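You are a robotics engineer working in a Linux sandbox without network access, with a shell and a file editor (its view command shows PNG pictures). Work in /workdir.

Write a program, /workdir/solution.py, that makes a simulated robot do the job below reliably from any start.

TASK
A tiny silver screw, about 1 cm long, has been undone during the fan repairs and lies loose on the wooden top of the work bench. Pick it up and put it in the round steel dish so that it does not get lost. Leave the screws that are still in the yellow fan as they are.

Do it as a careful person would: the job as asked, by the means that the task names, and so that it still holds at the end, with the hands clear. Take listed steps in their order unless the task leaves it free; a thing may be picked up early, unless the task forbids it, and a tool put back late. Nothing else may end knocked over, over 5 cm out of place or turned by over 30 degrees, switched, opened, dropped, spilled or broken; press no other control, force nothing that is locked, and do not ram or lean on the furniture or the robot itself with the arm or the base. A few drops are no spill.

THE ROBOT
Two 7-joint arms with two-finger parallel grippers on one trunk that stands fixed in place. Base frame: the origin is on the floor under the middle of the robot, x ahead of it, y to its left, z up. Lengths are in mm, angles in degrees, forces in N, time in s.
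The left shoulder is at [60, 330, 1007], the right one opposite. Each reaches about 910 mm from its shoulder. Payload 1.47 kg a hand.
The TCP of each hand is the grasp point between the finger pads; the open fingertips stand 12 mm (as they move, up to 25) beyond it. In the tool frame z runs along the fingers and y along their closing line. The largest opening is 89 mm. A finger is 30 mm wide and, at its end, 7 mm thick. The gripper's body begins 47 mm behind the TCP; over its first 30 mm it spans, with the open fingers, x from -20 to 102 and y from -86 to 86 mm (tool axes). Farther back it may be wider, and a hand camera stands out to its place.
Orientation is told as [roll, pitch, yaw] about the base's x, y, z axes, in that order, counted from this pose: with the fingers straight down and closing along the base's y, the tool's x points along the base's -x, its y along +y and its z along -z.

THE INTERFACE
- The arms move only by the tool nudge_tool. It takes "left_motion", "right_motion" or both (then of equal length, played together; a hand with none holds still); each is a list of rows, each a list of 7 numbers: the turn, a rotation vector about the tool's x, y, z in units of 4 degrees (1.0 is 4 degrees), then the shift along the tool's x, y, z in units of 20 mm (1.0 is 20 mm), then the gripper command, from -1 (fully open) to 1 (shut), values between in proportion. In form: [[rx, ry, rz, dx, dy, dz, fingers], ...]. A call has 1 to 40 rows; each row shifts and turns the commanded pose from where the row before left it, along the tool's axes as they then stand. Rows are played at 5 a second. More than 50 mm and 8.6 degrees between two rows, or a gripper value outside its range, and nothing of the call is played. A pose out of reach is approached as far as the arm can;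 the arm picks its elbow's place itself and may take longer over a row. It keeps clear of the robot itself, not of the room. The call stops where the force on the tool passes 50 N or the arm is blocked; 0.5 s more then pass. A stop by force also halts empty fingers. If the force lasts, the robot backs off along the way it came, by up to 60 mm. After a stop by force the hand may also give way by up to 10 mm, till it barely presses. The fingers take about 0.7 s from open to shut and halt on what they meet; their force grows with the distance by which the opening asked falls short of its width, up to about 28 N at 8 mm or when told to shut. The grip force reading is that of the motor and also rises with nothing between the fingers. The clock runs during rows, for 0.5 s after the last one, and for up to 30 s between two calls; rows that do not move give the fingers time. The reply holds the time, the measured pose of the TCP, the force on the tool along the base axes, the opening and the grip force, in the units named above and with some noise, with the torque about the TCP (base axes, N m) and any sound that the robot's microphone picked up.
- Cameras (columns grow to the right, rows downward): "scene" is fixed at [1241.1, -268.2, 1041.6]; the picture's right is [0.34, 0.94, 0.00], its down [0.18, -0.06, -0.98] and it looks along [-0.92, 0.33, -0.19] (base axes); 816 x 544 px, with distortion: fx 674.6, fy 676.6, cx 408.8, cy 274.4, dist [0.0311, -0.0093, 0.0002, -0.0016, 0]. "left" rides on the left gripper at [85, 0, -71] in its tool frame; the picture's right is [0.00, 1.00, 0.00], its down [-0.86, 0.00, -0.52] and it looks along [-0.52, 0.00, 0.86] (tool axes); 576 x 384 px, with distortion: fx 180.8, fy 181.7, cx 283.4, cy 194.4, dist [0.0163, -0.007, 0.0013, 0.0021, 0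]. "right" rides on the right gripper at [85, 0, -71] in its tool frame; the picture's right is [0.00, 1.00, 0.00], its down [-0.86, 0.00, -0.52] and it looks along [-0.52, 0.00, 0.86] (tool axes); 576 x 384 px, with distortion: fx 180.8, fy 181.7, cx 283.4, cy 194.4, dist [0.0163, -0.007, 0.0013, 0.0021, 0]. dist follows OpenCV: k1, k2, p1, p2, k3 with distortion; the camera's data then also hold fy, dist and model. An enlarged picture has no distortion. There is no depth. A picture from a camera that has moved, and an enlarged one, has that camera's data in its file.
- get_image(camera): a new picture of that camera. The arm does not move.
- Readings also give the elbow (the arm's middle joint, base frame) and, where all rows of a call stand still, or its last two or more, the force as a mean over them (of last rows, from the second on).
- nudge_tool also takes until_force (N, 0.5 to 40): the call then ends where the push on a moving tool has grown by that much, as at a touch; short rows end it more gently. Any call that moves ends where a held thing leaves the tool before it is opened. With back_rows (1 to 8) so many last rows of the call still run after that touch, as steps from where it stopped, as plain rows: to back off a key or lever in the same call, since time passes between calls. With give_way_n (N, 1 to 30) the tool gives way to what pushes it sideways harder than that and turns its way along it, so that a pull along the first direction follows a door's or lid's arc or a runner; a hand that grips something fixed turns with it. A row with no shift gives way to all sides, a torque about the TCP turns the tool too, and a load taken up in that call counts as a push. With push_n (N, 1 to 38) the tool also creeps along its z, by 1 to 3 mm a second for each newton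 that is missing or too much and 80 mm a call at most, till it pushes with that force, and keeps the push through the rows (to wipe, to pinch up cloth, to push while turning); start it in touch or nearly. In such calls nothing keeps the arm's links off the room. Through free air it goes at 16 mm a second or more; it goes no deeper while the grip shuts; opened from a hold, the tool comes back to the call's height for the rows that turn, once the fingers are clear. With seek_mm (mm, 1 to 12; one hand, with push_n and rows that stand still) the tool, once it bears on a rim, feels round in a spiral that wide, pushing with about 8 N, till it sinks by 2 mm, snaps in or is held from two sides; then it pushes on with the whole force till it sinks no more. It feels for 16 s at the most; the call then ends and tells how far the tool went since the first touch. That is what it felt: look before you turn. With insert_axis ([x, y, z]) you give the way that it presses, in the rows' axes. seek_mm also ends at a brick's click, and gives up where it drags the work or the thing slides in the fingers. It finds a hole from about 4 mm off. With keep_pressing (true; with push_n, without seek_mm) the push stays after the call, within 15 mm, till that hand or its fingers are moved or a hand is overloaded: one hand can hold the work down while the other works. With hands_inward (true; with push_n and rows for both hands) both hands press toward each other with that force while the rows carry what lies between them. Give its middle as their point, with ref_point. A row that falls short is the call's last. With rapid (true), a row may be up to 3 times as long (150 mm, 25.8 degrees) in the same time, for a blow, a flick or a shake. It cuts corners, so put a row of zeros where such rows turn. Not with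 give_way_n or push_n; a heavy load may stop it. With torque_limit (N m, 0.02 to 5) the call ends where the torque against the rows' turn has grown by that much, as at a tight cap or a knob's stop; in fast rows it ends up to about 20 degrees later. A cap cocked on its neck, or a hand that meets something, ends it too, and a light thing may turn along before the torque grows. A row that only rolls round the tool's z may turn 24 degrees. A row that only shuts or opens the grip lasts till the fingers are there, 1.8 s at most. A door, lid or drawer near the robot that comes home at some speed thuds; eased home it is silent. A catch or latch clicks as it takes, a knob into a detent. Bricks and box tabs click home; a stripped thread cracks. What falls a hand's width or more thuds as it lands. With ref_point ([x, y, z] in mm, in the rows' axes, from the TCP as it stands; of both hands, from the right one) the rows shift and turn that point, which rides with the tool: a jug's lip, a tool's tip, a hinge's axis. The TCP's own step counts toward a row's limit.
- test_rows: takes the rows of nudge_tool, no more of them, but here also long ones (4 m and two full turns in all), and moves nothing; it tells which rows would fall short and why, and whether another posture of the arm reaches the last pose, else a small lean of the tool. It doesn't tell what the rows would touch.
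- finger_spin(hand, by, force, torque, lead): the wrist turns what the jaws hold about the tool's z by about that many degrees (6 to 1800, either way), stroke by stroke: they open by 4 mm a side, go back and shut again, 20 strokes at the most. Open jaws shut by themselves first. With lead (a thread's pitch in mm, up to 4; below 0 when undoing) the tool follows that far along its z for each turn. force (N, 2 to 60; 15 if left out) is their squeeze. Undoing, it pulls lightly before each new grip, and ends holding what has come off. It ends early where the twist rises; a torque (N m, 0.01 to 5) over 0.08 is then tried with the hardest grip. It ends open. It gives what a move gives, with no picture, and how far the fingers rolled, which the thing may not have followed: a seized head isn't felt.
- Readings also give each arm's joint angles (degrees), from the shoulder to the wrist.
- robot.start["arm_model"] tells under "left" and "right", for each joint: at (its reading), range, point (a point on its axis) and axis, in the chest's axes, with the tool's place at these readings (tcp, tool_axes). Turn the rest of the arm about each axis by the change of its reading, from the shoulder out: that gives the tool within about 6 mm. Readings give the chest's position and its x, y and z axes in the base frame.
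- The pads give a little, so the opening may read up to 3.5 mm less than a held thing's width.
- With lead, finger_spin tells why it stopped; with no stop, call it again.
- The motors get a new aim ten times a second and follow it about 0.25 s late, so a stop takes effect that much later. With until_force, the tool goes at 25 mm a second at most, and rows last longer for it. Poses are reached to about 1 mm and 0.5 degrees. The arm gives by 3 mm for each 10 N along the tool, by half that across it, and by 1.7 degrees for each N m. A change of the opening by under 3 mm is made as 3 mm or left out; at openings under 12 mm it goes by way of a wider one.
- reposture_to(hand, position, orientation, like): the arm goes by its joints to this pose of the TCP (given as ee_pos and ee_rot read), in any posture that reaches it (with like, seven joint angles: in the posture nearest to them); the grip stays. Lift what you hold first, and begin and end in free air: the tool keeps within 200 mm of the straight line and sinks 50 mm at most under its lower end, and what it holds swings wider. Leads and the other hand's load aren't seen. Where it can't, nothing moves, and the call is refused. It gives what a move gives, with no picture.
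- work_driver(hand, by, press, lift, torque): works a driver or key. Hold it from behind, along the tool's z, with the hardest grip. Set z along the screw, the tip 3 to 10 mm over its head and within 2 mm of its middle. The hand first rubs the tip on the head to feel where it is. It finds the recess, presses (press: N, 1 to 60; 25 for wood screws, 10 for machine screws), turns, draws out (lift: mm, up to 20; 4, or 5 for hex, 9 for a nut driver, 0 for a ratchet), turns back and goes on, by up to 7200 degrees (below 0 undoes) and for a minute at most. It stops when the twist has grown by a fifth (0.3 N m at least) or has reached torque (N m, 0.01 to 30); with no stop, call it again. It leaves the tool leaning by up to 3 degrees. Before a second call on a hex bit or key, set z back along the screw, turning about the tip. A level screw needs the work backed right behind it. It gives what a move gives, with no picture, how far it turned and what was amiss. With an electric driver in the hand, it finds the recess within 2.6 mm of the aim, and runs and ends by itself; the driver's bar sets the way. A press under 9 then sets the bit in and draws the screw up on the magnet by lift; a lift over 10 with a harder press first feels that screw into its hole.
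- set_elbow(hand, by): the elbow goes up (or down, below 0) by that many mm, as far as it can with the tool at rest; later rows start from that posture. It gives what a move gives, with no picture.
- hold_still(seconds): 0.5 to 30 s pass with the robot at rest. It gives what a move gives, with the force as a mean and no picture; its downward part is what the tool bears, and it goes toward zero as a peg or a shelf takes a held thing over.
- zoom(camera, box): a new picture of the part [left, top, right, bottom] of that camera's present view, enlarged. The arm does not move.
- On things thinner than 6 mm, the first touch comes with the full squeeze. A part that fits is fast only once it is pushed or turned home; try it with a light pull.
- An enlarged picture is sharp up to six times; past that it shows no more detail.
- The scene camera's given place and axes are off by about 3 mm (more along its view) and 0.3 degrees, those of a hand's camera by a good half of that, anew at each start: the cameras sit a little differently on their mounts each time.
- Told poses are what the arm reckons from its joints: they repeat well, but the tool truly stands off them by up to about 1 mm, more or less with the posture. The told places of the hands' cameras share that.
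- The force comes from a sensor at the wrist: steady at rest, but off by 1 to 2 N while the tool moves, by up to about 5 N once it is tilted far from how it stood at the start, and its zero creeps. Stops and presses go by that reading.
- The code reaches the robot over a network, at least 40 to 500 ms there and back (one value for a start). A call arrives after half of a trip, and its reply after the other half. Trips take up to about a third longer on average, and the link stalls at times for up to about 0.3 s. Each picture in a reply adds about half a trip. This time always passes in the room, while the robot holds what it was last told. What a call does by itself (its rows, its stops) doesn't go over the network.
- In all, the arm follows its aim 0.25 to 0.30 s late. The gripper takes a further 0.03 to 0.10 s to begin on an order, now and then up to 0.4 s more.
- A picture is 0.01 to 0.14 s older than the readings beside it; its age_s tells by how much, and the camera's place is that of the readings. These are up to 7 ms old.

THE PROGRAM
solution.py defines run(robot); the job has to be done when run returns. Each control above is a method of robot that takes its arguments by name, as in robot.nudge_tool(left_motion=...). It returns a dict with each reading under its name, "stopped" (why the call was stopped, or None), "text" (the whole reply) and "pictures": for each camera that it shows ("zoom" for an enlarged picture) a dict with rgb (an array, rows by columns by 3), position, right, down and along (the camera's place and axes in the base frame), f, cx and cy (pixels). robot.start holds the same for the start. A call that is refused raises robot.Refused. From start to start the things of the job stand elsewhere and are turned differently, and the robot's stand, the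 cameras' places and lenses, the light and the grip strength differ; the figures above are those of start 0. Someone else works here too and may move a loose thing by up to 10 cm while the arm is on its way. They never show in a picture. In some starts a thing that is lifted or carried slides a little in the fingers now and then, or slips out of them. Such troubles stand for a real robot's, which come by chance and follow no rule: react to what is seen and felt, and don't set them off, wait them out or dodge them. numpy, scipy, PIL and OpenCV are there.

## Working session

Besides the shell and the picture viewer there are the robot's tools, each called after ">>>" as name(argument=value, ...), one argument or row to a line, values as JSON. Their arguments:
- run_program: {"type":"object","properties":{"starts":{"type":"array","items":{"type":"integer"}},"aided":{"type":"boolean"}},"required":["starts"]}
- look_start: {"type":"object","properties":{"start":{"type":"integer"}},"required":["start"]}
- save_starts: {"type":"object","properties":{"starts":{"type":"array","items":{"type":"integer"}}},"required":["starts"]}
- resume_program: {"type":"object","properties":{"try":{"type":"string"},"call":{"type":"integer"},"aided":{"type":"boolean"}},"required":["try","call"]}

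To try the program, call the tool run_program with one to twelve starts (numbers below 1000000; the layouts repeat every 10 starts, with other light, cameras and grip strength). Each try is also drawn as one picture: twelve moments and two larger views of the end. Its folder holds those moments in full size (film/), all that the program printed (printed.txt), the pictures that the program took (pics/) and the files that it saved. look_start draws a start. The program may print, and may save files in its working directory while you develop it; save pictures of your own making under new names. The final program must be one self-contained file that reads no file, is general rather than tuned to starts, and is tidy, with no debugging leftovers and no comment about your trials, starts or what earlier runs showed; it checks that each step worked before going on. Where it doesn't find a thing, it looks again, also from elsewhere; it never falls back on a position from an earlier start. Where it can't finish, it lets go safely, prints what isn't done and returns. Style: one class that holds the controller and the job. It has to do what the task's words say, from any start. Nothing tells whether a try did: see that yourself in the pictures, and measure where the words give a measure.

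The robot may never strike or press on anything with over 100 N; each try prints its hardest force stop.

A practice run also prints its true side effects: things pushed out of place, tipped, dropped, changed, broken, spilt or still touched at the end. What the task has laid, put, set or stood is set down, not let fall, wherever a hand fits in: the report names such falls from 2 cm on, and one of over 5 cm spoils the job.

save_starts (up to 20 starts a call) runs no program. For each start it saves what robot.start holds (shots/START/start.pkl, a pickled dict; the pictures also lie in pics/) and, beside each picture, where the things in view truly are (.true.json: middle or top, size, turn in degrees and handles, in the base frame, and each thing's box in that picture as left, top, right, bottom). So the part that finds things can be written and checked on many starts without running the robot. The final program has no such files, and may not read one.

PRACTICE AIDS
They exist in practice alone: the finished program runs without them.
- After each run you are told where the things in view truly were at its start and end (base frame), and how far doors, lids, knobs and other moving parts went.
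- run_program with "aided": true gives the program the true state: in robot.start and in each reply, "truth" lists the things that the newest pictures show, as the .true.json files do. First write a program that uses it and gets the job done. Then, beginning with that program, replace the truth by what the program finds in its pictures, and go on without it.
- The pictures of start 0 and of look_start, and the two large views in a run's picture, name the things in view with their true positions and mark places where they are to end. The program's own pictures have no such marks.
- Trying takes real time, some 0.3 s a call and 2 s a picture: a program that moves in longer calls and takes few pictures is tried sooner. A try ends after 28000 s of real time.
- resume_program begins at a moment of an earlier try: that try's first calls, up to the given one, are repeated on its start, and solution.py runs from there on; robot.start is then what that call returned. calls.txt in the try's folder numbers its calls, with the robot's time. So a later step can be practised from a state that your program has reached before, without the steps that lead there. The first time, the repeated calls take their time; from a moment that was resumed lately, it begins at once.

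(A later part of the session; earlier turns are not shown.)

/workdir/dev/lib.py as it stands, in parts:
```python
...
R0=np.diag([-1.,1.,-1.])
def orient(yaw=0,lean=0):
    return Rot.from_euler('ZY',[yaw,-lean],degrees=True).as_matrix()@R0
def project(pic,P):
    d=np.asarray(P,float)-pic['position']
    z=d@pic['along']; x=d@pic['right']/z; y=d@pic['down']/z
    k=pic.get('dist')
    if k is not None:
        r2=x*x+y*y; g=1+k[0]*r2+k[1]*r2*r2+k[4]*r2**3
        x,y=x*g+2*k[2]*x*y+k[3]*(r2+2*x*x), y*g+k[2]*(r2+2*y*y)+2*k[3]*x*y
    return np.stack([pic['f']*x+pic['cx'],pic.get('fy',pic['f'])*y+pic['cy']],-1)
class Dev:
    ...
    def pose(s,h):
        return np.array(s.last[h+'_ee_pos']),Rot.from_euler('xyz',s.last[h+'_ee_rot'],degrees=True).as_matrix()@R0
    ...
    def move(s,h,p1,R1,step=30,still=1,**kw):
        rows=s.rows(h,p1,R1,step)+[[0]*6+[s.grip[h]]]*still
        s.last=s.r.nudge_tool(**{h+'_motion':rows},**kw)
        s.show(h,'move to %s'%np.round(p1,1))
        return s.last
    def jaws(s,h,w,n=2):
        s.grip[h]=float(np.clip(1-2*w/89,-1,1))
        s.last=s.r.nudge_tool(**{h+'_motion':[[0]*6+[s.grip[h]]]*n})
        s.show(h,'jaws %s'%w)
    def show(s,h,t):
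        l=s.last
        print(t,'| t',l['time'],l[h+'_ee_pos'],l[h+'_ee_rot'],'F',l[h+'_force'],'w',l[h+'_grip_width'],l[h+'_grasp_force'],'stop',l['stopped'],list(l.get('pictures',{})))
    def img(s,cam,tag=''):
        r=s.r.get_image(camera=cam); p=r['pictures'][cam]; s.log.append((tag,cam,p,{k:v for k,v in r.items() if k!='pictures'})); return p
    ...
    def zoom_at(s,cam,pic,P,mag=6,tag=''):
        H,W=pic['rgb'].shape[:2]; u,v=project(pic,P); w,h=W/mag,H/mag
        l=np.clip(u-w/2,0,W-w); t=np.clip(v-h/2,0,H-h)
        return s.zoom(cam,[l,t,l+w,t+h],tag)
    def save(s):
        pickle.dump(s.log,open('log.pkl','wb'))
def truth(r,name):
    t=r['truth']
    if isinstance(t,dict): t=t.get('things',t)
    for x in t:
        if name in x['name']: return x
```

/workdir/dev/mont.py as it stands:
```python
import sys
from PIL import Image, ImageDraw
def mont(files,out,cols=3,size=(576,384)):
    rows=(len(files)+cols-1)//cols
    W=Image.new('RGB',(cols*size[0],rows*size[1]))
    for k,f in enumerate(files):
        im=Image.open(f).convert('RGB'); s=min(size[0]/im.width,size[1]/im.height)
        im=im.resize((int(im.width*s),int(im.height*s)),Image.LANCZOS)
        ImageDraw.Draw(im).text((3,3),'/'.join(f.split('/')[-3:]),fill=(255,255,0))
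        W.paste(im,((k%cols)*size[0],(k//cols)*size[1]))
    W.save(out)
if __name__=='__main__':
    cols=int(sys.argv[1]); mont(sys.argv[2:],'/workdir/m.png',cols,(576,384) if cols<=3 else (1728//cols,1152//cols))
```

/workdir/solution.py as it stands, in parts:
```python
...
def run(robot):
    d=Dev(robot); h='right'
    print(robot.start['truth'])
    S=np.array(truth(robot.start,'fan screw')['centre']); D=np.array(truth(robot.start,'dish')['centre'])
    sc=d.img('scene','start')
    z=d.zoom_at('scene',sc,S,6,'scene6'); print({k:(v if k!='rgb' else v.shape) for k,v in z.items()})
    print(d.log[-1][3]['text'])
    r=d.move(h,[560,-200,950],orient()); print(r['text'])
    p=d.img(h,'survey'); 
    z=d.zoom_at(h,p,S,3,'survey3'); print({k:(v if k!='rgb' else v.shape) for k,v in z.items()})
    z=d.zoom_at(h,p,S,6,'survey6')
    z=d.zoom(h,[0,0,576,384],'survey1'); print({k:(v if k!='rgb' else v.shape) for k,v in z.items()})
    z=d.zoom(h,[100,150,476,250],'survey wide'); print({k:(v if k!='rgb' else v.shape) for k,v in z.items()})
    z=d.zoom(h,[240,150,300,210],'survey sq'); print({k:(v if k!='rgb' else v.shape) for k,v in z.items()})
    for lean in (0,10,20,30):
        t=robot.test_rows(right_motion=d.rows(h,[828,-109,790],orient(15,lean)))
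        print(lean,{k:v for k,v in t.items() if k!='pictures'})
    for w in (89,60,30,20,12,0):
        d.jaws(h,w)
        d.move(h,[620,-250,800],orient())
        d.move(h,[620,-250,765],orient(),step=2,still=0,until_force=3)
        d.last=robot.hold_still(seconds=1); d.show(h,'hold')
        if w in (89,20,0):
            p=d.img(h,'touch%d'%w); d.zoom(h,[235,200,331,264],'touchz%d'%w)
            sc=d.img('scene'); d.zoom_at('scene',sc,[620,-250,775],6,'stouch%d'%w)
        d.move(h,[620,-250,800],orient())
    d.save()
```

View /workdir/m.png

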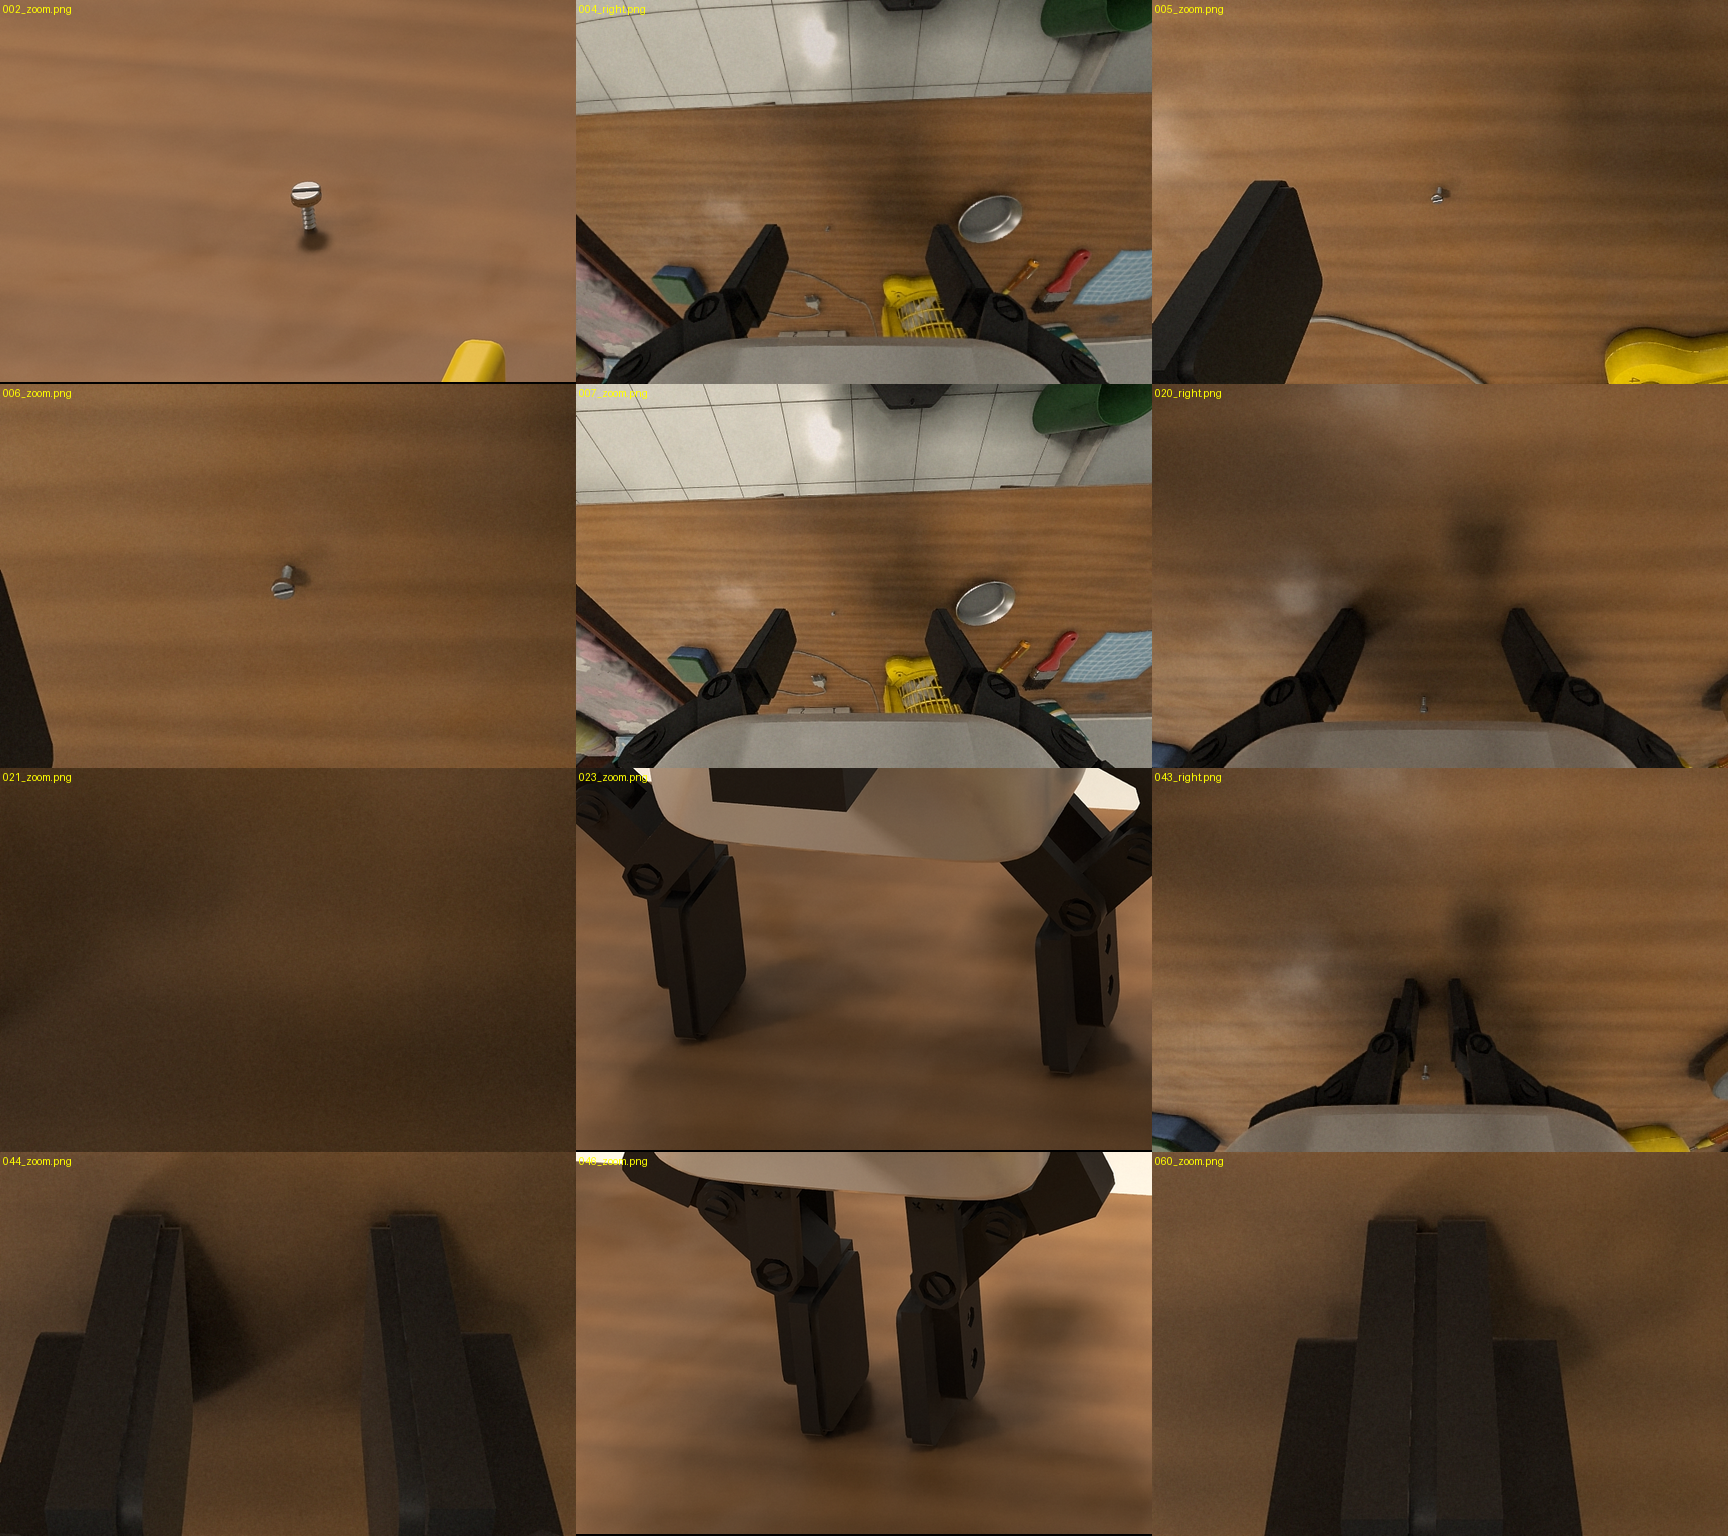

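```bash
cd /workdir; cat > dev/kin.py <<'EOF'
import numpy as np, pickle
from scipy.spatial.transform import Rotation as Rot
from scipy.optimize import least_squares
from lib import *
def fk(m,q):
    R=np.eye(3); t=np.zeros(3); pts=[]
    for a,p,d in zip(m['axis'],m['point'],np.radians(np.array(q)-m['at'])):
        a=np.array(a);p=np.array(p); pts.append(R@p+t)
        r=Rot.from_rotvec(a/np.linalg.norm(a)*d).as_matrix()
        t=t+R@(p-r@p); R=R@r
    return R@np.array(m['tcp'])+t, R@np.array(m['tool_axes']).T, np.array(pts)
if __name__=='__main__':
    np.set_printoptions(precision=1,suppress=True)
    for i in range(20):
        s=pickle.load(open(f'../shots/{i}/start.pkl','rb'))
        print(i,s['left_joint angles'],s['right_joint angles'],s['chest position'])
    s=pickle.load(open(f'../shots/0/start.pkl','rb'))
    for h in ('left','right'):
        m=s['arm_model'][h]
        for q in ([0,0,0,90,0,90,0],[0,0,0,90,0,90,-175],[30,0,0,90,0,90,-150],[0,40,0,130,0,90,-175],[0,60,0,165,0,105,-175],[0,60,0,165,0,130,-175],[130.9,-27.3,-105.7,106.4,-28.4,68.3,-145.4]):
            p,R,pts=fk(m,q); print(h,q,p+[0,0,1007],Rot.from_matrix(R@R0).as_euler('xyz',degrees=True),pts[3]+[0,0,1007],pts[4]+[0,0,1007],np.linalg.norm(pts[4]-pts[1]))
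EOF
cd dev; python3 kin.py; grep -n "short\|reach" ../runs/002_start4/printed.txt | cut -c1-10 | head -0
```

```text
0 [72.5, -24.6, -43.2, 124.6, -17.2, 74.6, -143.2] [66.0, -17.8, -36.6, 119.2, -10.9, 75.5, -146.5] [0.1, -0.0, 1006.7]
1 [78.2, -17.9, -59.0, 120.8, -16.5, 69.4, -153.7] [-13.2, 9.1, -30.1, 86.3, 4.6, 85.9, 136.7] [-0.1, -0.1, 1007.1]
2 [43.6, -19.8, -8.0, 114.1, -2.7, 85.6, -143.7] [65.7, -20.8, -36.4, 118.2, -12.4, 79.0, -146.5] [-0.1, 0.0, 1007.0]
3 [83.9, -42.3, -44.6, 116.4, -28.3, 95.7, -135.3] [22.3, -0.8, 5.1, 112.2, 0.1, 68.6, -152.6] [0.0, -0.0, 1007.0]
4 [57.9, -18.6, -18.8, 114.4, -5.9, 83.3, -139.2] [72.8, -48.4, -38.2, 121.9, -27.8, 98.6, -139.2] [0.0, 0.0, 1007.1]
5 [53.1, -17.5, -25.8, 116.9, -7.6, 79.1, -150.3] [94.4, -32.4, -69.8, 118.7, -31.2, 75.8, -143.8] [-0.1, 0.0, 1007.0]
6 [86.1, -52.0, -55.8, 121.4, -40.8, 93.4, -138.9] [36.1, -9.8, 3.7, 109.7, 0.7, 80.1, -140.2] [-0.1, -0.3, 1007.0]
7 [-54.6, -18.6, 38.6, 124.3, 12.1, 70.8, 158.5] [30.2, 0.9, 4.2, 102.8, 0.0, 76.4, -145.5] [0.2, 0.1, 1006.9]
8 [47.4, -13.0, -8.1, 111.0, -1.8, 81.8, -140.2] [81.4, -44.6, -58.9, 119.5, -37.0, 88.0, -146.9] [-0.0, 0.2, 1006.9]
9 [19.3, 2.1, 9.1, 108.3, -0.4, 69.7, -151.5] [90.5, -34.9, -68.4, 119.2, -33.0, 77.6, -145.6] [-0.1, -0.0, 1007.1]
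10 [72.7, -24.0, -43.5, 125.0, -17.0, 73.7, -143.3] [65.6, -24.3, -37.3, 122.5, -14.7, 77.6, -146.0] [-0.1, 0.1, 1007.1]
11 [64.8, -30.5, -25.9, 121.0, -12.8, 86.9, -137.2] [47.4, -8.4, -18.7, 120.3, -3.1, 67.8, -150.0] [-0.1, -0.2, 1007.0]
12 [47.6, -10.7, -19.0, 114.7, -3.6, 75.5, -150.2] [61.2, -27.4, -22.9, 118.6, -10.3, 87.0, -138.8] [0.1, -0.1, 1007.0]
13 [30.4, -24.0, -10.9, 120.0, -4.4, 83.6, -159.1] [-44.1, -15.5, 11.3, 114.7, 3.1, 80.6, 146.3] [0.0, 0.1, 1007.0]
14 [38.6, -10.6, -11.3, 118.3, -2.2, 72.1, -151.9] [62.3, -40.2, -35.6, 127.1, -22.1, 87.6, -145.4] [-0.0, -0.0, 1007.1]
15 [53.1, -17.7, -26.3, 120.4, -8.0, 75.7, -150.2] [65.9, -22.1, -37.7, 123.4, -13.8, 74.9, -146.0] [-0.1, 0.1, 1007.3]
16 [-40.9, -29.4, 30.4, 129.5, 14.8, 76.8, 162.7] [42.0, -13.0, -3.5, 110.5, -0.8, 82.5, -141.3] [0.1, -0.0, 1006.9]
17 [90.0, -53.5, -59.4, 123.3, -43.9, 90.9, -136.0] [35.8, -9.5, 4.2, 111.8, 0.7, 77.7, -140.2] [0.1, 0.0, 1007.0]
18 [36.8, -10.1, 2.7, 106.6, 0.4, 83.4, -140.7] [78.6, -49.5, -54.4, 127.2, -38.2, 87.7, -141.7] [-0.1, 0.0, 1007.0]
19 [35.2, -9.3, 4.8, 112.0, 0.8, 77.3, -140.2] [81.7, -46.0, -51.9, 123.4, -34.5, 89.4, -139.4] [-0.0, 0.0, 1007.0]
left [0, 0, 0, 90, 0, 90, 0] [ 531.   329.9 1130.8] [ -0.   0. 180.] [ 112.5  330.  1300. ] [ 455.   329.9 1377.5] 541.6206383123799
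left [0, 0, 0, 90, 0, 90, -175] [ 531.   329.9 1130.8] [ 0. -0.  5.] [ 112.5  330.  1300. ] [ 455.   329.9 1377.5] 541.6206383123799
left [30, 0, 0, 90, 0, 90, -150] [ 467.9   94.4 1130.8] [ 0. -0. -0.] [ 105.5  303.7 1300. ] [ 402.1  132.4 1377.5] 541.6206383123798
left [0, 40, 0, 130, 0, 90, -175] [194.6 329.9 756.1] [26.3 78.8 26.7] [ 288.6  330.  1197.7] [424.4 329.9 873.8] 387.9616938037828
left [0, 60, 0, 165, 0, 105, -175] [-36.6 330.  986.7] [177.1  29.9 174.2] [ 340.  330. 1108.] [152.6 329.9 811. ] 216.77608377012493
left [0, 60, 0, 165, 0, 130, -175] [  55.4  330.  1050.2] [179.6   5.  175. ] [ 340.  330. 1108.] [152.6 329.9 811. ] 216.77608377012493
left [130.9, -27.3, -105.7, 106.4, -28.4, 68.3, -145.4] [560.5 199.9 950.7] [ 0.  -0.  -0.1] [ 194.6  408.  1260.8] [ 498.   243.  1197.5] 485.4937010787425
right [0, 0, 0, 90, 0, 90, 0] [ 531.1 -330.1 1130.8] [  0.   0. 180.] [ 112.5 -330.  1300. ] [ 455.  -330.1 1377.5] 541.5689461824405
right [0, 0, 0, 90, 0, 90, -175] [ 531.  -330.  1130.8] [-0. -0. -5.] [ 112.5 -330.  1300. ] [ 455.  -330.1 1377.5] 541.5689461824405
right [30, 0, 0, 90, 0, 90, -150] [ 467.9  -94.5 1130.8] [ 0. -0. -0.] [ 105.5 -303.8 1300. ] [ 402.1 -132.6 1377.5] 541.5689461824405
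right [0, 40, 0, 130, 0, 90, -175] [ 194.6 -330.   756.2] [-26.3  78.8 -26.7] [ 288.5 -330.  1197.7] [ 424.3 -330.1  873.9] 387.90086968610785
right [0, 60, 0, 165, 0, 105, -175] [ -36.6 -330.   986.7] [-177.1   29.9 -174.2] [ 340.  -330.  1108.1] [ 152.6 -330.   811.1] 216.71342763719534
right [0, 60, 0, 165, 0, 130, -175] [  55.4 -330.  1050.2] [-179.6    5.  -175. ] [ 340.  -330.  1108.1] [ 152.6 -330.   811.1] 216.71342763719534
right [130.9, -27.3, -105.7, 106.4, -28.4, 68.3, -145.4] [ 560.4 -199.9  950.7] [-0.  -0.   0.1] [ 194.5 -408.  1260.8] [ 498.  -243.1 1197.4] 485.4201230141084
```

```bash
cd /workdir; cat > dev/e2.py <<'EOF'
def run(robot):
    d=Dev(robot)
    S=np.array(truth(robot.start,'fan screw')['centre']); D=np.array(truth(robot.start,'dish')['centre'])
    h='right'; sg=1
    sh=np.array([60,-330*sg])
    def az(P): return np.degrees(np.arctan2(P[1]-sh[1],P[0]-sh[0]))
    P=[500,-170,980]
    d.last=robot.reposture_to(hand=h,position=P,orientation=[0,-15,az(P)-35],like=[az(P),0,0,110,0,70,-145]); d.show(h,'repost'); print(d.last[h+'_joint angles'])
    d.jaws(h,22)
    def state(tag,P):
        sc=d.img('scene'); d.zoom_at('scene',sc,P,6,tag)
        t=truth(d.log[-1][3],'fan screw'); print('   ',tag,t); 
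        p=d.img(h); d.zoom_at(h,p,P,4,tag)
        return t
    for off in (0,1.5,3,5,0,0):
        t=state('before',S); S=np.array(t['centre'])
        R=orient(az(S)-30,0)
        T=S+R[:,1]*off; T[2]=785
        d.move(h,T+[0,0,40],R); print(d.last[h+'_joint angles'])
        d.move(h,T+[0,0,6],R,step=10)
        d.move(h,T+[0,0,-6],R,step=2,still=0,until_force=2)
        p,_=d.pose(h)
        d.move(h,p+[0,0,1],R)
        state('straddle',S)
        d.jaws(h,0); print(d.last['text'].split('\n')[-1])
        d.move(h,p+[0,0,30],R,step=10)
        state('lifted',S+[0,0,30])
        d.move(h,p+[0,0,-6],R,step=3,still=0,until_force=2)
        d.jaws(h,22)
        d.move(h,p+[0,0,40],R,step=10)
    state('end',S)
    d.save()
EOF
cat dev/lib.py dev/e2.py > solution.py
```

```text
(no output)
```

>>> run_program(
  starts=[4],
  aided=true,
)

```text
start 4: the program ran to its end; ended at 107 s after 132 calls; force stops 0; side effects: none; picture: runs/003_start4/film.png
truly, at the start (base frame, mm): spare fan screw 1 middle [705.0, -257.0, 765.0], turned 105.0 degrees; screw dish middle [674.0, 20.0, 772.0], turned 100.0 degrees
truly, at the end (base frame, mm): spare fan screw 1 middle [704.0, -253.0, 762.0], turned 137.0 degrees; screw dish middle [674.0, 20.0, 772.0], turned 100.0 degrees; spares drawer middle [722.0, -338.0, 644.0], slid to 0.0 (shut 0.0, open 320.0); desk fan screw 4 middle [869.0, -114.0, 792.0], turned 2.0 degrees; desk fan cord middle [933.0, -314.0, 784.0]; desk fan plug middle [942.0, -317.0, 767.0], turned 102.0 degrees; desk fan motor cage middle [943.0, -44.0, 843.0], turned 2.0 degrees; desk fan impeller middle [943.0, -35.0, 797.0], turned to -0.0 degrees (shut 0.0, open 360.0); desk fan middle [943.0, -35.0, 776.0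], turned 2.0 degrees; desk fan switch middle [936.0, -21.0, 905.0], slid to 0.0 (shut 0.0, open 12.0); sponge middle [861.0, -598.0, 776.0]; tester screwdriver middle [875.0, 154.0, 768.0], turned -8.0 degrees
truly, parts that move: spares drawer slides from 0 (shut) to 320 (open) mm: 0 at the start, 0 to 0 on the way, 0 at the end; desk fan impeller turns from 0 (shut) to 360 (open) degrees: -0 at the start, -0 to -0 on the way, -0 at the end; desk fan switch slides from 0 (shut) to 12 (open) mm: 0 at the start, 0 to 0 on the way, 0 at the end
ow 11 (right hand): the force on the tool changed by as much as was asked; the commanded pose now lies on the row's line, as far along as the tool got []
jaws 22 | t 88.6 [708.0, -244.1, 788.4] [0.0, 0.0, -22.6] F [0.0, 0.0, 0.1] w 22.0 0.0 stop None []
move to [ 708.3 -243.9  824.8] | t 90.2 [708.8, -244.2, 825.0] [0.1, 0.0, -22.6] F [-0.1, 0.2, -0.2] w 22.0 0.2 stop None []
    before {'name': 'spare fan screw 1', 'centre': [706.0, -248.0, 763.0], 'size': [7.0, 7.0, 11.0], 'yaw': 138.0, 'tilt': 74, 'foot_top_z': [756.0, 769.0]}
move to [ 706. -248.  825.] | t 92.1 [705.5, -248.0, 824.9] [0.1, 0.0, -22.6] F [0.1, 0.1, 0.0] w 22.0 0.1 stop None []
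[6.3, 43.9, 1.4, 77.2, -1.1, 58.9, -149.6]
move to [ 706. -248.  791.] | t 93.8 [706.0, -248.6, 790.7] [-0.4, -0.3, -22.6] F [0.2, 0.2, 0.2] w 22.0 0.0 stop None []
move to [ 706. -248.  779.] | t 95.5 [706.5, -247.9, 784.8] [0.0, 0.0, -22.6] F [-0.1, -0.1, 0.5] w 22.0 0.2 stop stopped in row 6 (right hand): the force on the tool changed by as much as was asked; the commanded pose now lies on the row's line, as far along as the tool got []
move to [ 706.5 -247.9  785.8] | t 96.6 [706.2, -247.8, 785.9] [0.0, 0.0, -23.1] F [0.1, 0.0, 0.0] w 22.0 0.1 stop None []
    straddle {'name': 'spare fan screw 1', 'centre': [706.0, -248.0, 763.0], 'size': [7.0, 7.0, 11.0], 'yaw': 138.0, 'tilt': 74, 'foot_top_z': [756.0, 769.0]}
jaws 0 | t 98.7 [707.3, -247.5, 788.8] [0.1, -0.1, -23.0] F [0.0, 0.6, 4.3] w 2.4 24.9 stop None []
chest axes: [[1.0, 0.0, 0.0001], [0.0, 1.0, 0.0], [-0.0001, 0.0, 1.0]]
move to [ 706.5 -247.9  814.8] | t 100.2 [705.3, -248.2, 811.5] [-0.3, 0.4, -22.5] F [-0.1, 0.2, 0.3] w 2.4 24.7 stop None []
    lifted {'name': 'spare fan screw 1', 'centre': [703.0, -252.0, 787.0], 'size': [7.0, 7.0, 11.0], 'yaw': 160.0, 'tilt': 93, 'foot_top_z': [781.0, 792.0]}
move to [ 706.5 -247.9  778.8] | t 103.6 [706.8, -248.2, 788.8] [0.1, -0.1, -22.5] F [0.0, 0.2, 0.4] w 2.4 24.6 stop stopped in row 10 (right hand): the force on the tool changed by as much as was asked; the commanded pose now lies on the row's line, as far along as the tool got []
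jaws 22 | t 104.8 [706.9, -248.2, 788.9] [0.1, -0.1, -23.0] F [0.0, 0.1, 0.0] w 22.0 0.1 stop None []
move to [ 706.5 -247.9  824.8] | t 106.6 [706.6, -248.0, 825.1] [0.1, -0.2, -22.5] F [0.1, 0.3, 0.1] w 22.0 0.1 stop None []
    end {'name': 'spare fan screw 1', 'centre': [704.0, -253.0, 762.0], 'size': [7.0, 7.0, 11.0], 'yaw': 137.0, 'tilt': 74, 'foot_top_z': [756.0, 769.0]}
```

```bash
cd /workdir/runs/003_start4; sed -e 's/stopped in row.*got/TOUCH/' -e "s/'name': 'spare fan screw 1', //" -e "s/'size': \[7.0, 7.0, 11.0\], //" printed.txt | grep -v chest | cut -c1-170; ls pics/*zoom.png | wc -l; python3 /workdir/dev/mont.py 6 $(ls pics/*zoom.png | head -36)
```

```text
repost | t 1.8 [499.9, -169.8, 979.6] [0.0, -15.0, -15.1] F [-0.2, 0.3, -0.3] w 88.8 0.0 stop None []
[28.1, -8.8, -4.3, 128.1, -13.2, 49.7, -133.5]
jaws 22 | t 3.5 [499.9, -170.2, 979.8] [0.1, -15.1, -15.1] F [-0.3, 0.0, -0.2] w 21.6 0.0 stop None []
    before {'centre': [705.0, -257.0, 765.0], 'yaw': 105.0, 'tilt': 0, 'foot_top_z': [760.0, 771.0]}
move to [ 705. -257.  825.] | t 7.2 [704.4, -256.8, 824.5] [-0.3, 0.1, -23.6] F [-0.2, 0.0, -0.2] w 21.6 0.1 stop None []
[11.4, 43.9, -6.9, 77.5, 5.3, 59.1, -152.7]
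move to [ 705. -257.  791.] | t 8.8 [705.9, -257.2, 791.2] [0.4, -0.1, -23.6] F [-0.1, 0.1, 0.0] w 21.6 0.0 stop None []
move to [ 705. -257.  779.] | t 10.7 [705.8, -256.5, 785.0] [-0.3, 0.0, -23.6] F [-0.3, 0.1, 0.4] w 21.6 0.0 stop TOUCH []
move to [ 705.8 -256.5  786. ] | t 11.8 [705.8, -256.7, 786.0] [0.1, 0.3, -23.6] F [0.0, 0.1, 0.2] w 21.6 0.1 stop None []
    straddle None
jaws 0 | t 14.1 [705.7, -256.8, 785.9] [0.1, 0.3, -23.6] F [-0.1, 0.2, 0.4] w 7.2 28.1 stop None []
move to [ 705.8 -256.5  815. ] | t 15.6 [705.0, -257.1, 815.1] [0.4, -0.1, -23.1] F [0.0, 0.2, 0.0] w 7.2 27.6 stop None []
    lifted {'centre': [705.0, -257.0, 795.0], 'yaw': 106.0, 'tilt': 7, 'foot_top_z': [789.0, 801.0]}
move to [ 705.8 -256.5  779. ] | t 19.5 [705.5, -256.2, 786.1] [-0.1, -0.3, -23.6] F [-0.1, 0.1, 0.5] w 7.2 27.4 stop TOUCH []
jaws 22 | t 20.8 [705.5, -256.2, 786.0] [-0.1, -0.3, -23.6] F [-0.1, 0.0, 0.3] w 22.0 0.0 stop None []
move to [ 705.8 -256.5  825. ] | t 22.5 [706.0, -256.4, 824.8] [-0.3, 0.1, -23.6] F [-0.1, 0.1, 0.1] w 22.0 0.0 stop None []
    before {'centre': [705.0, -251.0, 762.0], 'yaw': 115.0, 'tilt': 75, 'foot_top_z': [757.0, 768.0]}
move to [ 705.6 -249.6  825. ] | t 24.4 [706.1, -249.2, 824.6] [0.1, 0.3, -23.1] F [-0.1, 0.2, 0.3] w 22.0 0.1 stop None []
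[10.3, 44.4, -4.7, 76.5, 4.1, 59.6, -152.0]
move to [ 705.6 -249.6  791. ] | t 26.0 [705.0, -249.3, 791.0] [-0.2, -0.2, -23.1] F [0.0, 0.3, 0.3] w 22.0 0.1 stop None []
move to [ 705.6 -249.6  779. ] | t 27.8 [705.0, -250.0, 784.9] [0.0, -0.1, -23.0] F [-0.2, 0.5, 0.7] w 22.0 0.1 stop TOUCH []
move to [ 705.  -250.   785.9] | t 28.9 [705.0, -250.2, 786.0] [0.1, -0.1, -23.0] F [-0.1, 0.2, 0.3] w 22.0 0.0 stop None []
    straddle {'centre': [705.0, -251.0, 762.0], 'yaw': 115.0, 'tilt': 75, 'foot_top_z': [757.0, 768.0]}
jaws 0 | t 31.2 [705.1, -250.1, 786.0] [0.1, -0.1, -23.0] F [0.2, 0.1, 0.4] w 10.8 27.5 stop None []
move to [ 705.  -250.   814.9] | t 32.6 [705.3, -250.0, 814.6] [0.1, -0.1, -23.0] F [-0.1, 0.3, 0.0] w 10.8 28.1 stop None []
    lifted {'centre': [706.0, -250.0, 792.0], 'yaw': 122.0, 'tilt': 78, 'foot_top_z': [786.0, 797.0]}
move to [ 705.  -250.   778.9] | t 36.5 [705.0, -249.9, 785.7] [0.1, -0.1, -23.0] F [-0.1, 0.0, 0.6] w 10.8 28.1 stop TOUCH []
jaws 22 | t 37.8 [705.1, -249.9, 785.7] [-0.2, 0.3, -23.0] F [0.0, 0.0, 0.1] w 21.6 0.1 stop None []
move to [ 705.  -250.   824.9] | t 39.5 [705.4, -249.9, 825.0] [0.0, 0.0, -23.0] F [0.0, -0.1, 0.1] w 21.6 0.0 stop None []
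    before {'centre': [705.0, -250.0, 762.0], 'yaw': 114.0, 'tilt': 75, 'foot_top_z': [757.0, 768.0]}
move to [ 706.2 -247.2  825. ] | t 41.4 [705.9, -247.6, 824.5] [0.0, 0.0, -23.0] F [0.1, 0.1, 0.3] w 21.6 0.1 stop None []
[9.5, 44.1, -3.1, 76.9, 2.5, 59.0, -151.1]
move to [ 706.2 -247.2  791. ] | t 43.0 [706.4, -247.5, 791.0] [0.0, 0.0, -23.0] F [0.0, 0.3, 0.2] w 21.6 0.0 stop None []
move to [ 706.2 -247.2  779. ] | t 44.9 [706.1, -247.5, 784.8] [0.0, 0.0, -23.0] F [-0.1, 0.0, 0.9] w 21.6 0.1 stop TOUCH []
move to [ 706.1 -247.5  785.8] | t 46.0 [706.2, -247.5, 786.0] [0.0, 0.0, -22.5] F [0.2, 0.2, -0.1] w 21.6 0.1 stop None []
    straddle {'centre': [705.0, -250.0, 762.0], 'yaw': 114.0, 'tilt': 75, 'foot_top_z': [757.0, 768.0]}
jaws 0 | t 48.1 [706.2, -247.5, 786.0] [0.0, 0.0, -22.5] F [0.1, 0.2, 0.2] w 11.2 27.7 stop None []
move to [ 706.1 -247.5  814.8] | t 49.6 [706.3, -247.3, 815.0] [0.0, 0.0, -23.0] F [-0.1, 0.1, 0.1] w 11.2 27.8 stop None []
    lifted {'centre': [706.0, -247.0, 792.0], 'yaw': 128.0, 'tilt': 81, 'foot_top_z': [787.0, 797.0]}
move to [ 706.1 -247.5  778.8] | t 53.5 [706.4, -247.5, 786.0] [0.0, 0.0, -23.0] F [0.0, 0.0, 0.5] w 11.2 28.1 stop TOUCH []
jaws 22 | t 54.8 [706.4, -247.4, 786.0] [0.0, 0.0, -23.0] F [0.0, 0.3, 0.4] w 22.0 0.0 stop None []
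move to [ 706.1 -247.5  824.8] | t 56.5 [705.5, -247.5, 824.8] [0.0, 0.0, -23.0] F [0.0, 0.1, 0.0] w 22.0 0.1 stop None []
    before {'centre': [706.0, -248.0, 762.0], 'yaw': 114.0, 'tilt': 75, 'foot_top_z': [757.0, 768.0]}
move to [ 707.9 -243.4  825. ] | t 58.4 [707.9, -242.7, 824.7] [0.0, 0.0, -22.5] F [0.0, 0.0, 0.1] w 22.0 0.0 stop None []
[8.7, 44.8, -1.4, 75.7, 1.1, 59.6, -150.4]
move to [ 707.9 -243.4  791. ] | t 60.1 [708.0, -244.5, 790.6] [-0.1, 0.1, -23.1] F [-0.1, 0.2, 0.2] w 22.0 0.1 stop None []
move to [ 707.9 -243.4  779. ] | t 61.7 [708.3, -243.1, 784.9] [0.2, -0.3, -22.6] F [-0.1, 0.0, 0.8] w 22.0 0.2 stop TOUCH []
move to [ 708.3 -243.1  785.9] | t 62.8 [708.5, -243.0, 785.8] [-0.1, 0.1, -22.6] F [0.1, 0.3, 0.1] w 22.0 0.2 stop None []
    straddle {'centre': [706.0, -248.0, 762.0], 'yaw': 114.0, 'tilt': 75, 'foot_top_z': [757.0, 768.0]}
jaws 0 | t 65.1 [708.4, -243.0, 785.7] [-0.1, 0.1, -23.1] F [0.0, 0.3, 0.1] w 11.2 28.0 stop None []
move to [ 708.3 -243.1  814.9] | t 66.5 [708.0, -243.2, 815.0] [-0.1, 0.1, -22.6] F [0.3, 0.2, 0.1] w 11.2 27.7 stop None []
    lifted {'centre': [707.0, -243.0, 792.0], 'yaw': 143.0, 'tilt': 86, 'foot_top_z': [788.0, 797.0]}
move to [ 708.3 -243.1  778.9] | t 70.6 [708.2, -243.6, 785.9] [0.2, -0.3, -22.6] F [0.2, 0.1, 0.2] w 11.2 28.3 stop TOUCH []
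jaws 22 | t 71.8 [708.3, -243.6, 785.9] [0.2, -0.3, -22.6] F [0.1, 0.1, 0.1] w 22.0 0.0 stop None []
move to [ 708.3 -243.1  824.9] | t 73.5 [708.5, -243.6, 825.0] [0.0, 0.0, -22.6] F [0.2, 0.1, 0.1] w 22.0 0.0 stop None []
    before {'centre': [708.0, -244.0, 762.0], 'yaw': 112.0, 'tilt': 75, 'foot_top_z': [757.0, 768.0]}
move to [ 708. -244.  825.] | t 75.4 [707.4, -243.6, 824.9] [0.0, 0.0, -22.6] F [0.1, 0.2, 0.1] w 22.0 0.1 stop None []
[7.6, 44.5, 0.0, 76.0, -0.1, 59.5, -149.8]
move to [ 708. -244.  791.] | t 77.1 [708.2, -243.7, 790.5] [0.0, 0.0, -22.6] F [0.2, -0.1, 0.3] w 22.0 0.1 stop None []
move to [ 708. -244.  779.] | t 78.8 [708.3, -243.9, 784.8] [-0.1, 0.0, -22.6] F [0.0, 0.2, 0.5] w 22.0 0.0 stop TOUCH []
move to [ 708.3 -243.9  785.8] | t 79.9 [708.2, -243.9, 786.1] [0.4, 0.3, -22.1] F [0.2, 0.1, 0.2] w 22.0 0.1 stop None []
    straddle {'centre': [708.0, -244.0, 762.0], 'yaw': 112.0, 'tilt': 75, 'foot_top_z': [757.0, 768.0]}
jaws 0 | t 82.2 [709.0, -243.5, 788.4] [0.5, 0.1, -22.1] F [0.3, 0.8, 3.8] w 2.4 24.9 stop None []
move to [ 708.3 -243.9  814.8] | t 83.7 [707.7, -244.2, 812.4] [-0.2, 0.4, -22.6] F [0.2, 0.0, 0.2] w 2.4 25.0 stop None []
    lifted {'centre': [705.0, -247.0, 787.0], 'yaw': 151.0, 'tilt': 86, 'foot_top_z': [782.0, 792.0]}
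move to [ 708.3 -243.9  778.8] | t 87.3 [708.1, -244.1, 788.5] [0.0, 0.0, -22.6] F [0.2, 0.1, 0.4] w 2.4 25.1 stop TOUCH []
jaws 22 | t 88.6 [708.0, -244.1, 788.4] [0.0, 0.0, -22.6] F [0.0, 0.0, 0.1] w 22.0 0.0 stop None []
move to [ 708.3 -243.9  824.8] | t 90.2 [708.8, -244.2, 825.0] [0.1, 0.0, -22.6] F [-0.1, 0.2, -0.2] w 22.0 0.2 stop None []
    before {'centre': [706.0, -248.0, 763.0], 'yaw': 138.0, 'tilt': 74, 'foot_top_z': [756.0, 769.0]}
move to [ 706. -248.  825.] | t 92.1 [705.5, -248.0, 824.9] [0.1, 0.0, -22.6] F [0.1, 0.1, 0.0] w 22.0 0.1 stop None []
[6.3, 43.9, 1.4, 77.2, -1.1, 58.9, -149.6]
move to [ 706. -248.  791.] | t 93.8 [706.0, -248.6, 790.7] [-0.4, -0.3, -22.6] F [0.2, 0.2, 0.2] w 22.0 0.0 stop None []
move to [ 706. -248.  779.] | t 95.5 [706.5, -247.9, 784.8] [0.0, 0.0, -22.6] F [-0.1, -0.1, 0.5] w 22.0 0.2 stop TOUCH []
move to [ 706.5 -247.9  785.8] | t 96.6 [706.2, -247.8, 785.9] [0.0, 0.0, -23.1] F [0.1, 0.0, 0.0] w 22.0 0.1 stop None []
    straddle {'centre': [706.0, -248.0, 763.0], 'yaw': 138.0, 'tilt': 74, 'foot_top_z': [756.0, 769.0]}
jaws 0 | t 98.7 [707.3, -247.5, 788.8] [0.1, -0.1, -23.0] F [0.0, 0.6, 4.3] w 2.4 24.9 stop None []
move to [ 706.5 -247.9  814.8] | t 100.2 [705.3, -248.2, 811.5] [-0.3, 0.4, -22.5] F [-0.1, 0.2, 0.3] w 2.4 24.7 stop None []
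    lifted {'centre': [703.0, -252.0, 787.0], 'yaw': 160.0, 'tilt': 93, 'foot_top_z': [781.0, 792.0]}
move to [ 706.5 -247.9  778.8] | t 103.6 [706.8, -248.2, 788.8] [0.1, -0.1, -22.5] F [0.0, 0.2, 0.4] w 2.4 24.6 stop TOUCH []
jaws 22 | t 104.8 [706.9, -248.2, 788.9] [0.1, -0.1, -23.0] F [0.0, 0.1, 0.0] w 22.0 0.1 stop None []
move to [ 706.5 -247.9  824.8] | t 106.6 [706.6, -248.0, 825.1] [0.1, -0.2, -22.5] F [0.1, 0.3, 0.1] w 22.0 0.1 stop None []
    end {'centre': [704.0, -253.0, 762.0], 'yaw': 137.0, 'tilt': 74, 'foot_top_z': [756.0, 769.0]}
38
```

View /workdir/m.png

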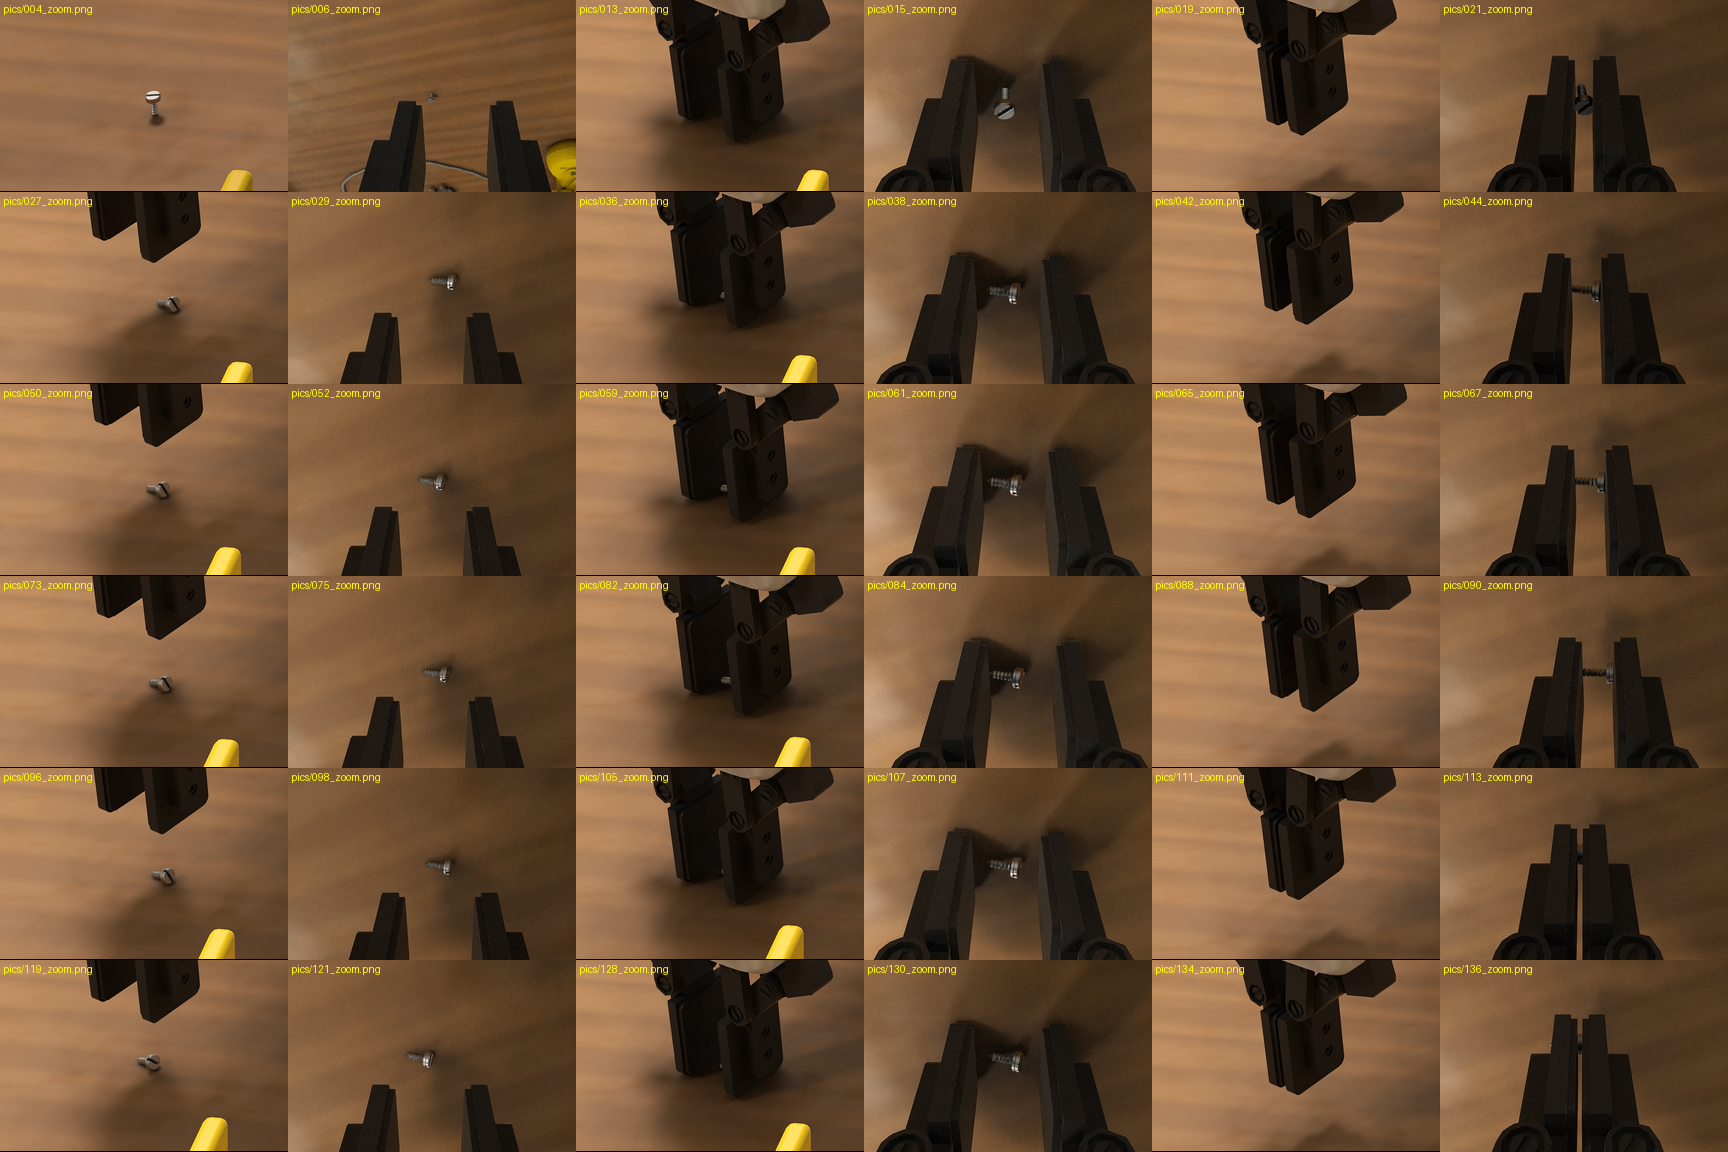

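```bash
cd /workdir/dev; cat > sweep.py <<'EOF'
import pickle,time,sys
from lib import *
def logs(rgb,s=0.8):
    return np.log(cv2.GaussianBlur(rgb.astype(np.float32),(0,0),s)+6)
def wood(L):
    rg=L[...,0]-L[...,1]; gb=L[...,1]-L[...,2]
    return (rg>0.08)&(gb>0.08)&(gb<2.2*rg+0.1)&(rg<1.5*gb+0.1)
def samp(pic,img,P):
    uv=project(pic,P).astype(np.float32)
    ok=(P-pic['position'])@pic['along']>30
    uv[~ok]=-10
    return cv2.remap(img,uv[...,0],uv[...,1],cv2.INTER_LINEAR,borderValue=0)
X,Y=np.meshgrid(np.arange(400,1000,3.),np.arange(-600,600,6.),indexing='ij')
for i in range(20):
    s=pickle.load(open(f'../shots/{i}/start.pkl','rb'))
    t=time.time()
    pics=list(s['pictures'].values()); F=[]
    for p in pics:
        L=logs(p['rgb']); w=cv2.erode(wood(L).astype(np.uint8),np.ones((3,3),np.uint8)).astype(np.float32)
        F.append(np.dstack([L.mean(2),w]))
    zs=np.arange(600,920,3.); sc=[]
    for z in zs:
        P=np.dstack([X,Y,np.full_like(X,z)]); G=[]
        for p,f in zip(pics,F):
            g=samp(p,f,P); w=(g[...,1]>0.99).astype(np.float32); l=g[...,0]*w
            b=lambda a,s:cv2.GaussianBlur(a,(0,0),s)
            hp=np.clip(b(l,1)/(b(w,1)+1e-6)-b(l,4)/(b(w,4)+1e-6),-.05,.05)*w
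            G.append((hp,w))
        r=[]
        for a,b in((0,1),(0,2),(1,2)):
            w=G[a][1]*G[b][1]; A=G[a][0]*w; B=G[b][0]*w
            r.append((A*B).sum()/np.sqrt((A*A).sum()*(B*B).sum()+1e-9)*min(1,np.sqrt(w.sum()/4000)))
        sc.append(r)
    sc=np.array(sc); tot=sc.sum(1); k=tot.argmax()
    print(i,zs[k],tot[k].round(2),'second',tot[np.abs(zs-zs[k])>15].max().round(2),zs[sc.argmax(0)],sc.max(0).round(2),round(time.time()-t,1))
EOF
python3 sweep.py
cd /workdir; python3 - <<'EOF'
import sys; sys.path.insert(0,'dev')
from lib import *
import pickle
log=pickle.load(open('runs/003_start4/log.pkl','rb'))
print([(l[0],l[1]) for l in log[:6]])
EOF
python3 dev/mont.py 2 runs/003_start4/pics/005_right.png runs/003_start4/pics/014_right.png  runs/003_start4/pics/012_scene.png shots/11/pics/000_scene.png
```

```text
0 759.0 1.18 second 0.61 [759. 759. 765.] [0.51 0.23 0.43] 0.8
1 762.0 0.81 second 0.4 [765. 759. 762.] [0.51 0.33 0.2 ] 0.8
2 765.0 1.28 second 0.74 [765. 762. 738.] [0.57 0.53 0.48] 0.8
3 759.0 2.0 second 1.1 [759. 759. 771.] [0.77 0.65 0.6 ] 0.8
4 756.0 1.31 second 0.75 [756. 759. 759.] [0.49 0.44 0.45] 0.8
5 762.0 1.33 second 0.64 [762. 759. 729.] [0.78 0.41 0.32] 0.8
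6 762.0 1.58 second 0.85 [762. 759. 765.] [0.64 0.55 0.53] 0.8
7 762.0 1.32 second 0.48 [762. 762. 768.] [0.51 0.38 0.43] 0.8
8 759.0 1.29 second 0.53 [762. 759. 744.] [0.67 0.44 0.26] 0.8
9 759.0 1.08 second 0.38 [759. 756. 753.] [0.66 0.58 0.22] 0.8
10 756.0 1.03 second 0.41 [759. 756. 759.] [0.49 0.38 0.3 ] 0.8
11 759.0 1.16 second 0.57 [759. 756. 759.] [0.54 0.35 0.33] 0.8
12 762.0 0.42 second 0.24 [762. 888. 912.] [0.44 0.1  0.11] 0.8
13 762.0 1.09 second 0.45 [762. 765. 753.] [0.58 0.44 0.29] 0.8
14 759.0 1.49 second 0.7 [762. 759. 768.] [0.62 0.5  0.46] 0.9
15 759.0 1.27 second 0.55 [759. 759. 762.] [0.45 0.46 0.36] 0.9
16 759.0 1.21 second 0.6 [762. 759. 756.] [0.47 0.53 0.26] 0.9
17 756.0 1.13 second 0.61 [759. 756. 753.] [0.5  0.44 0.42] 0.9
18 756.0 1.47 second 0.62 [756. 753. 753.] [0.65 0.49 0.37] 0.8
19 759.0 1.39 second 0.51 [759. 759. 762.] [0.62 0.35 0.43] 0.9
[('', 'scene'), ('before', 'scenez'), ('', 'right'), ('before', 'rightz'), ('', 'scene'), ('straddle', 'scenez')]
```

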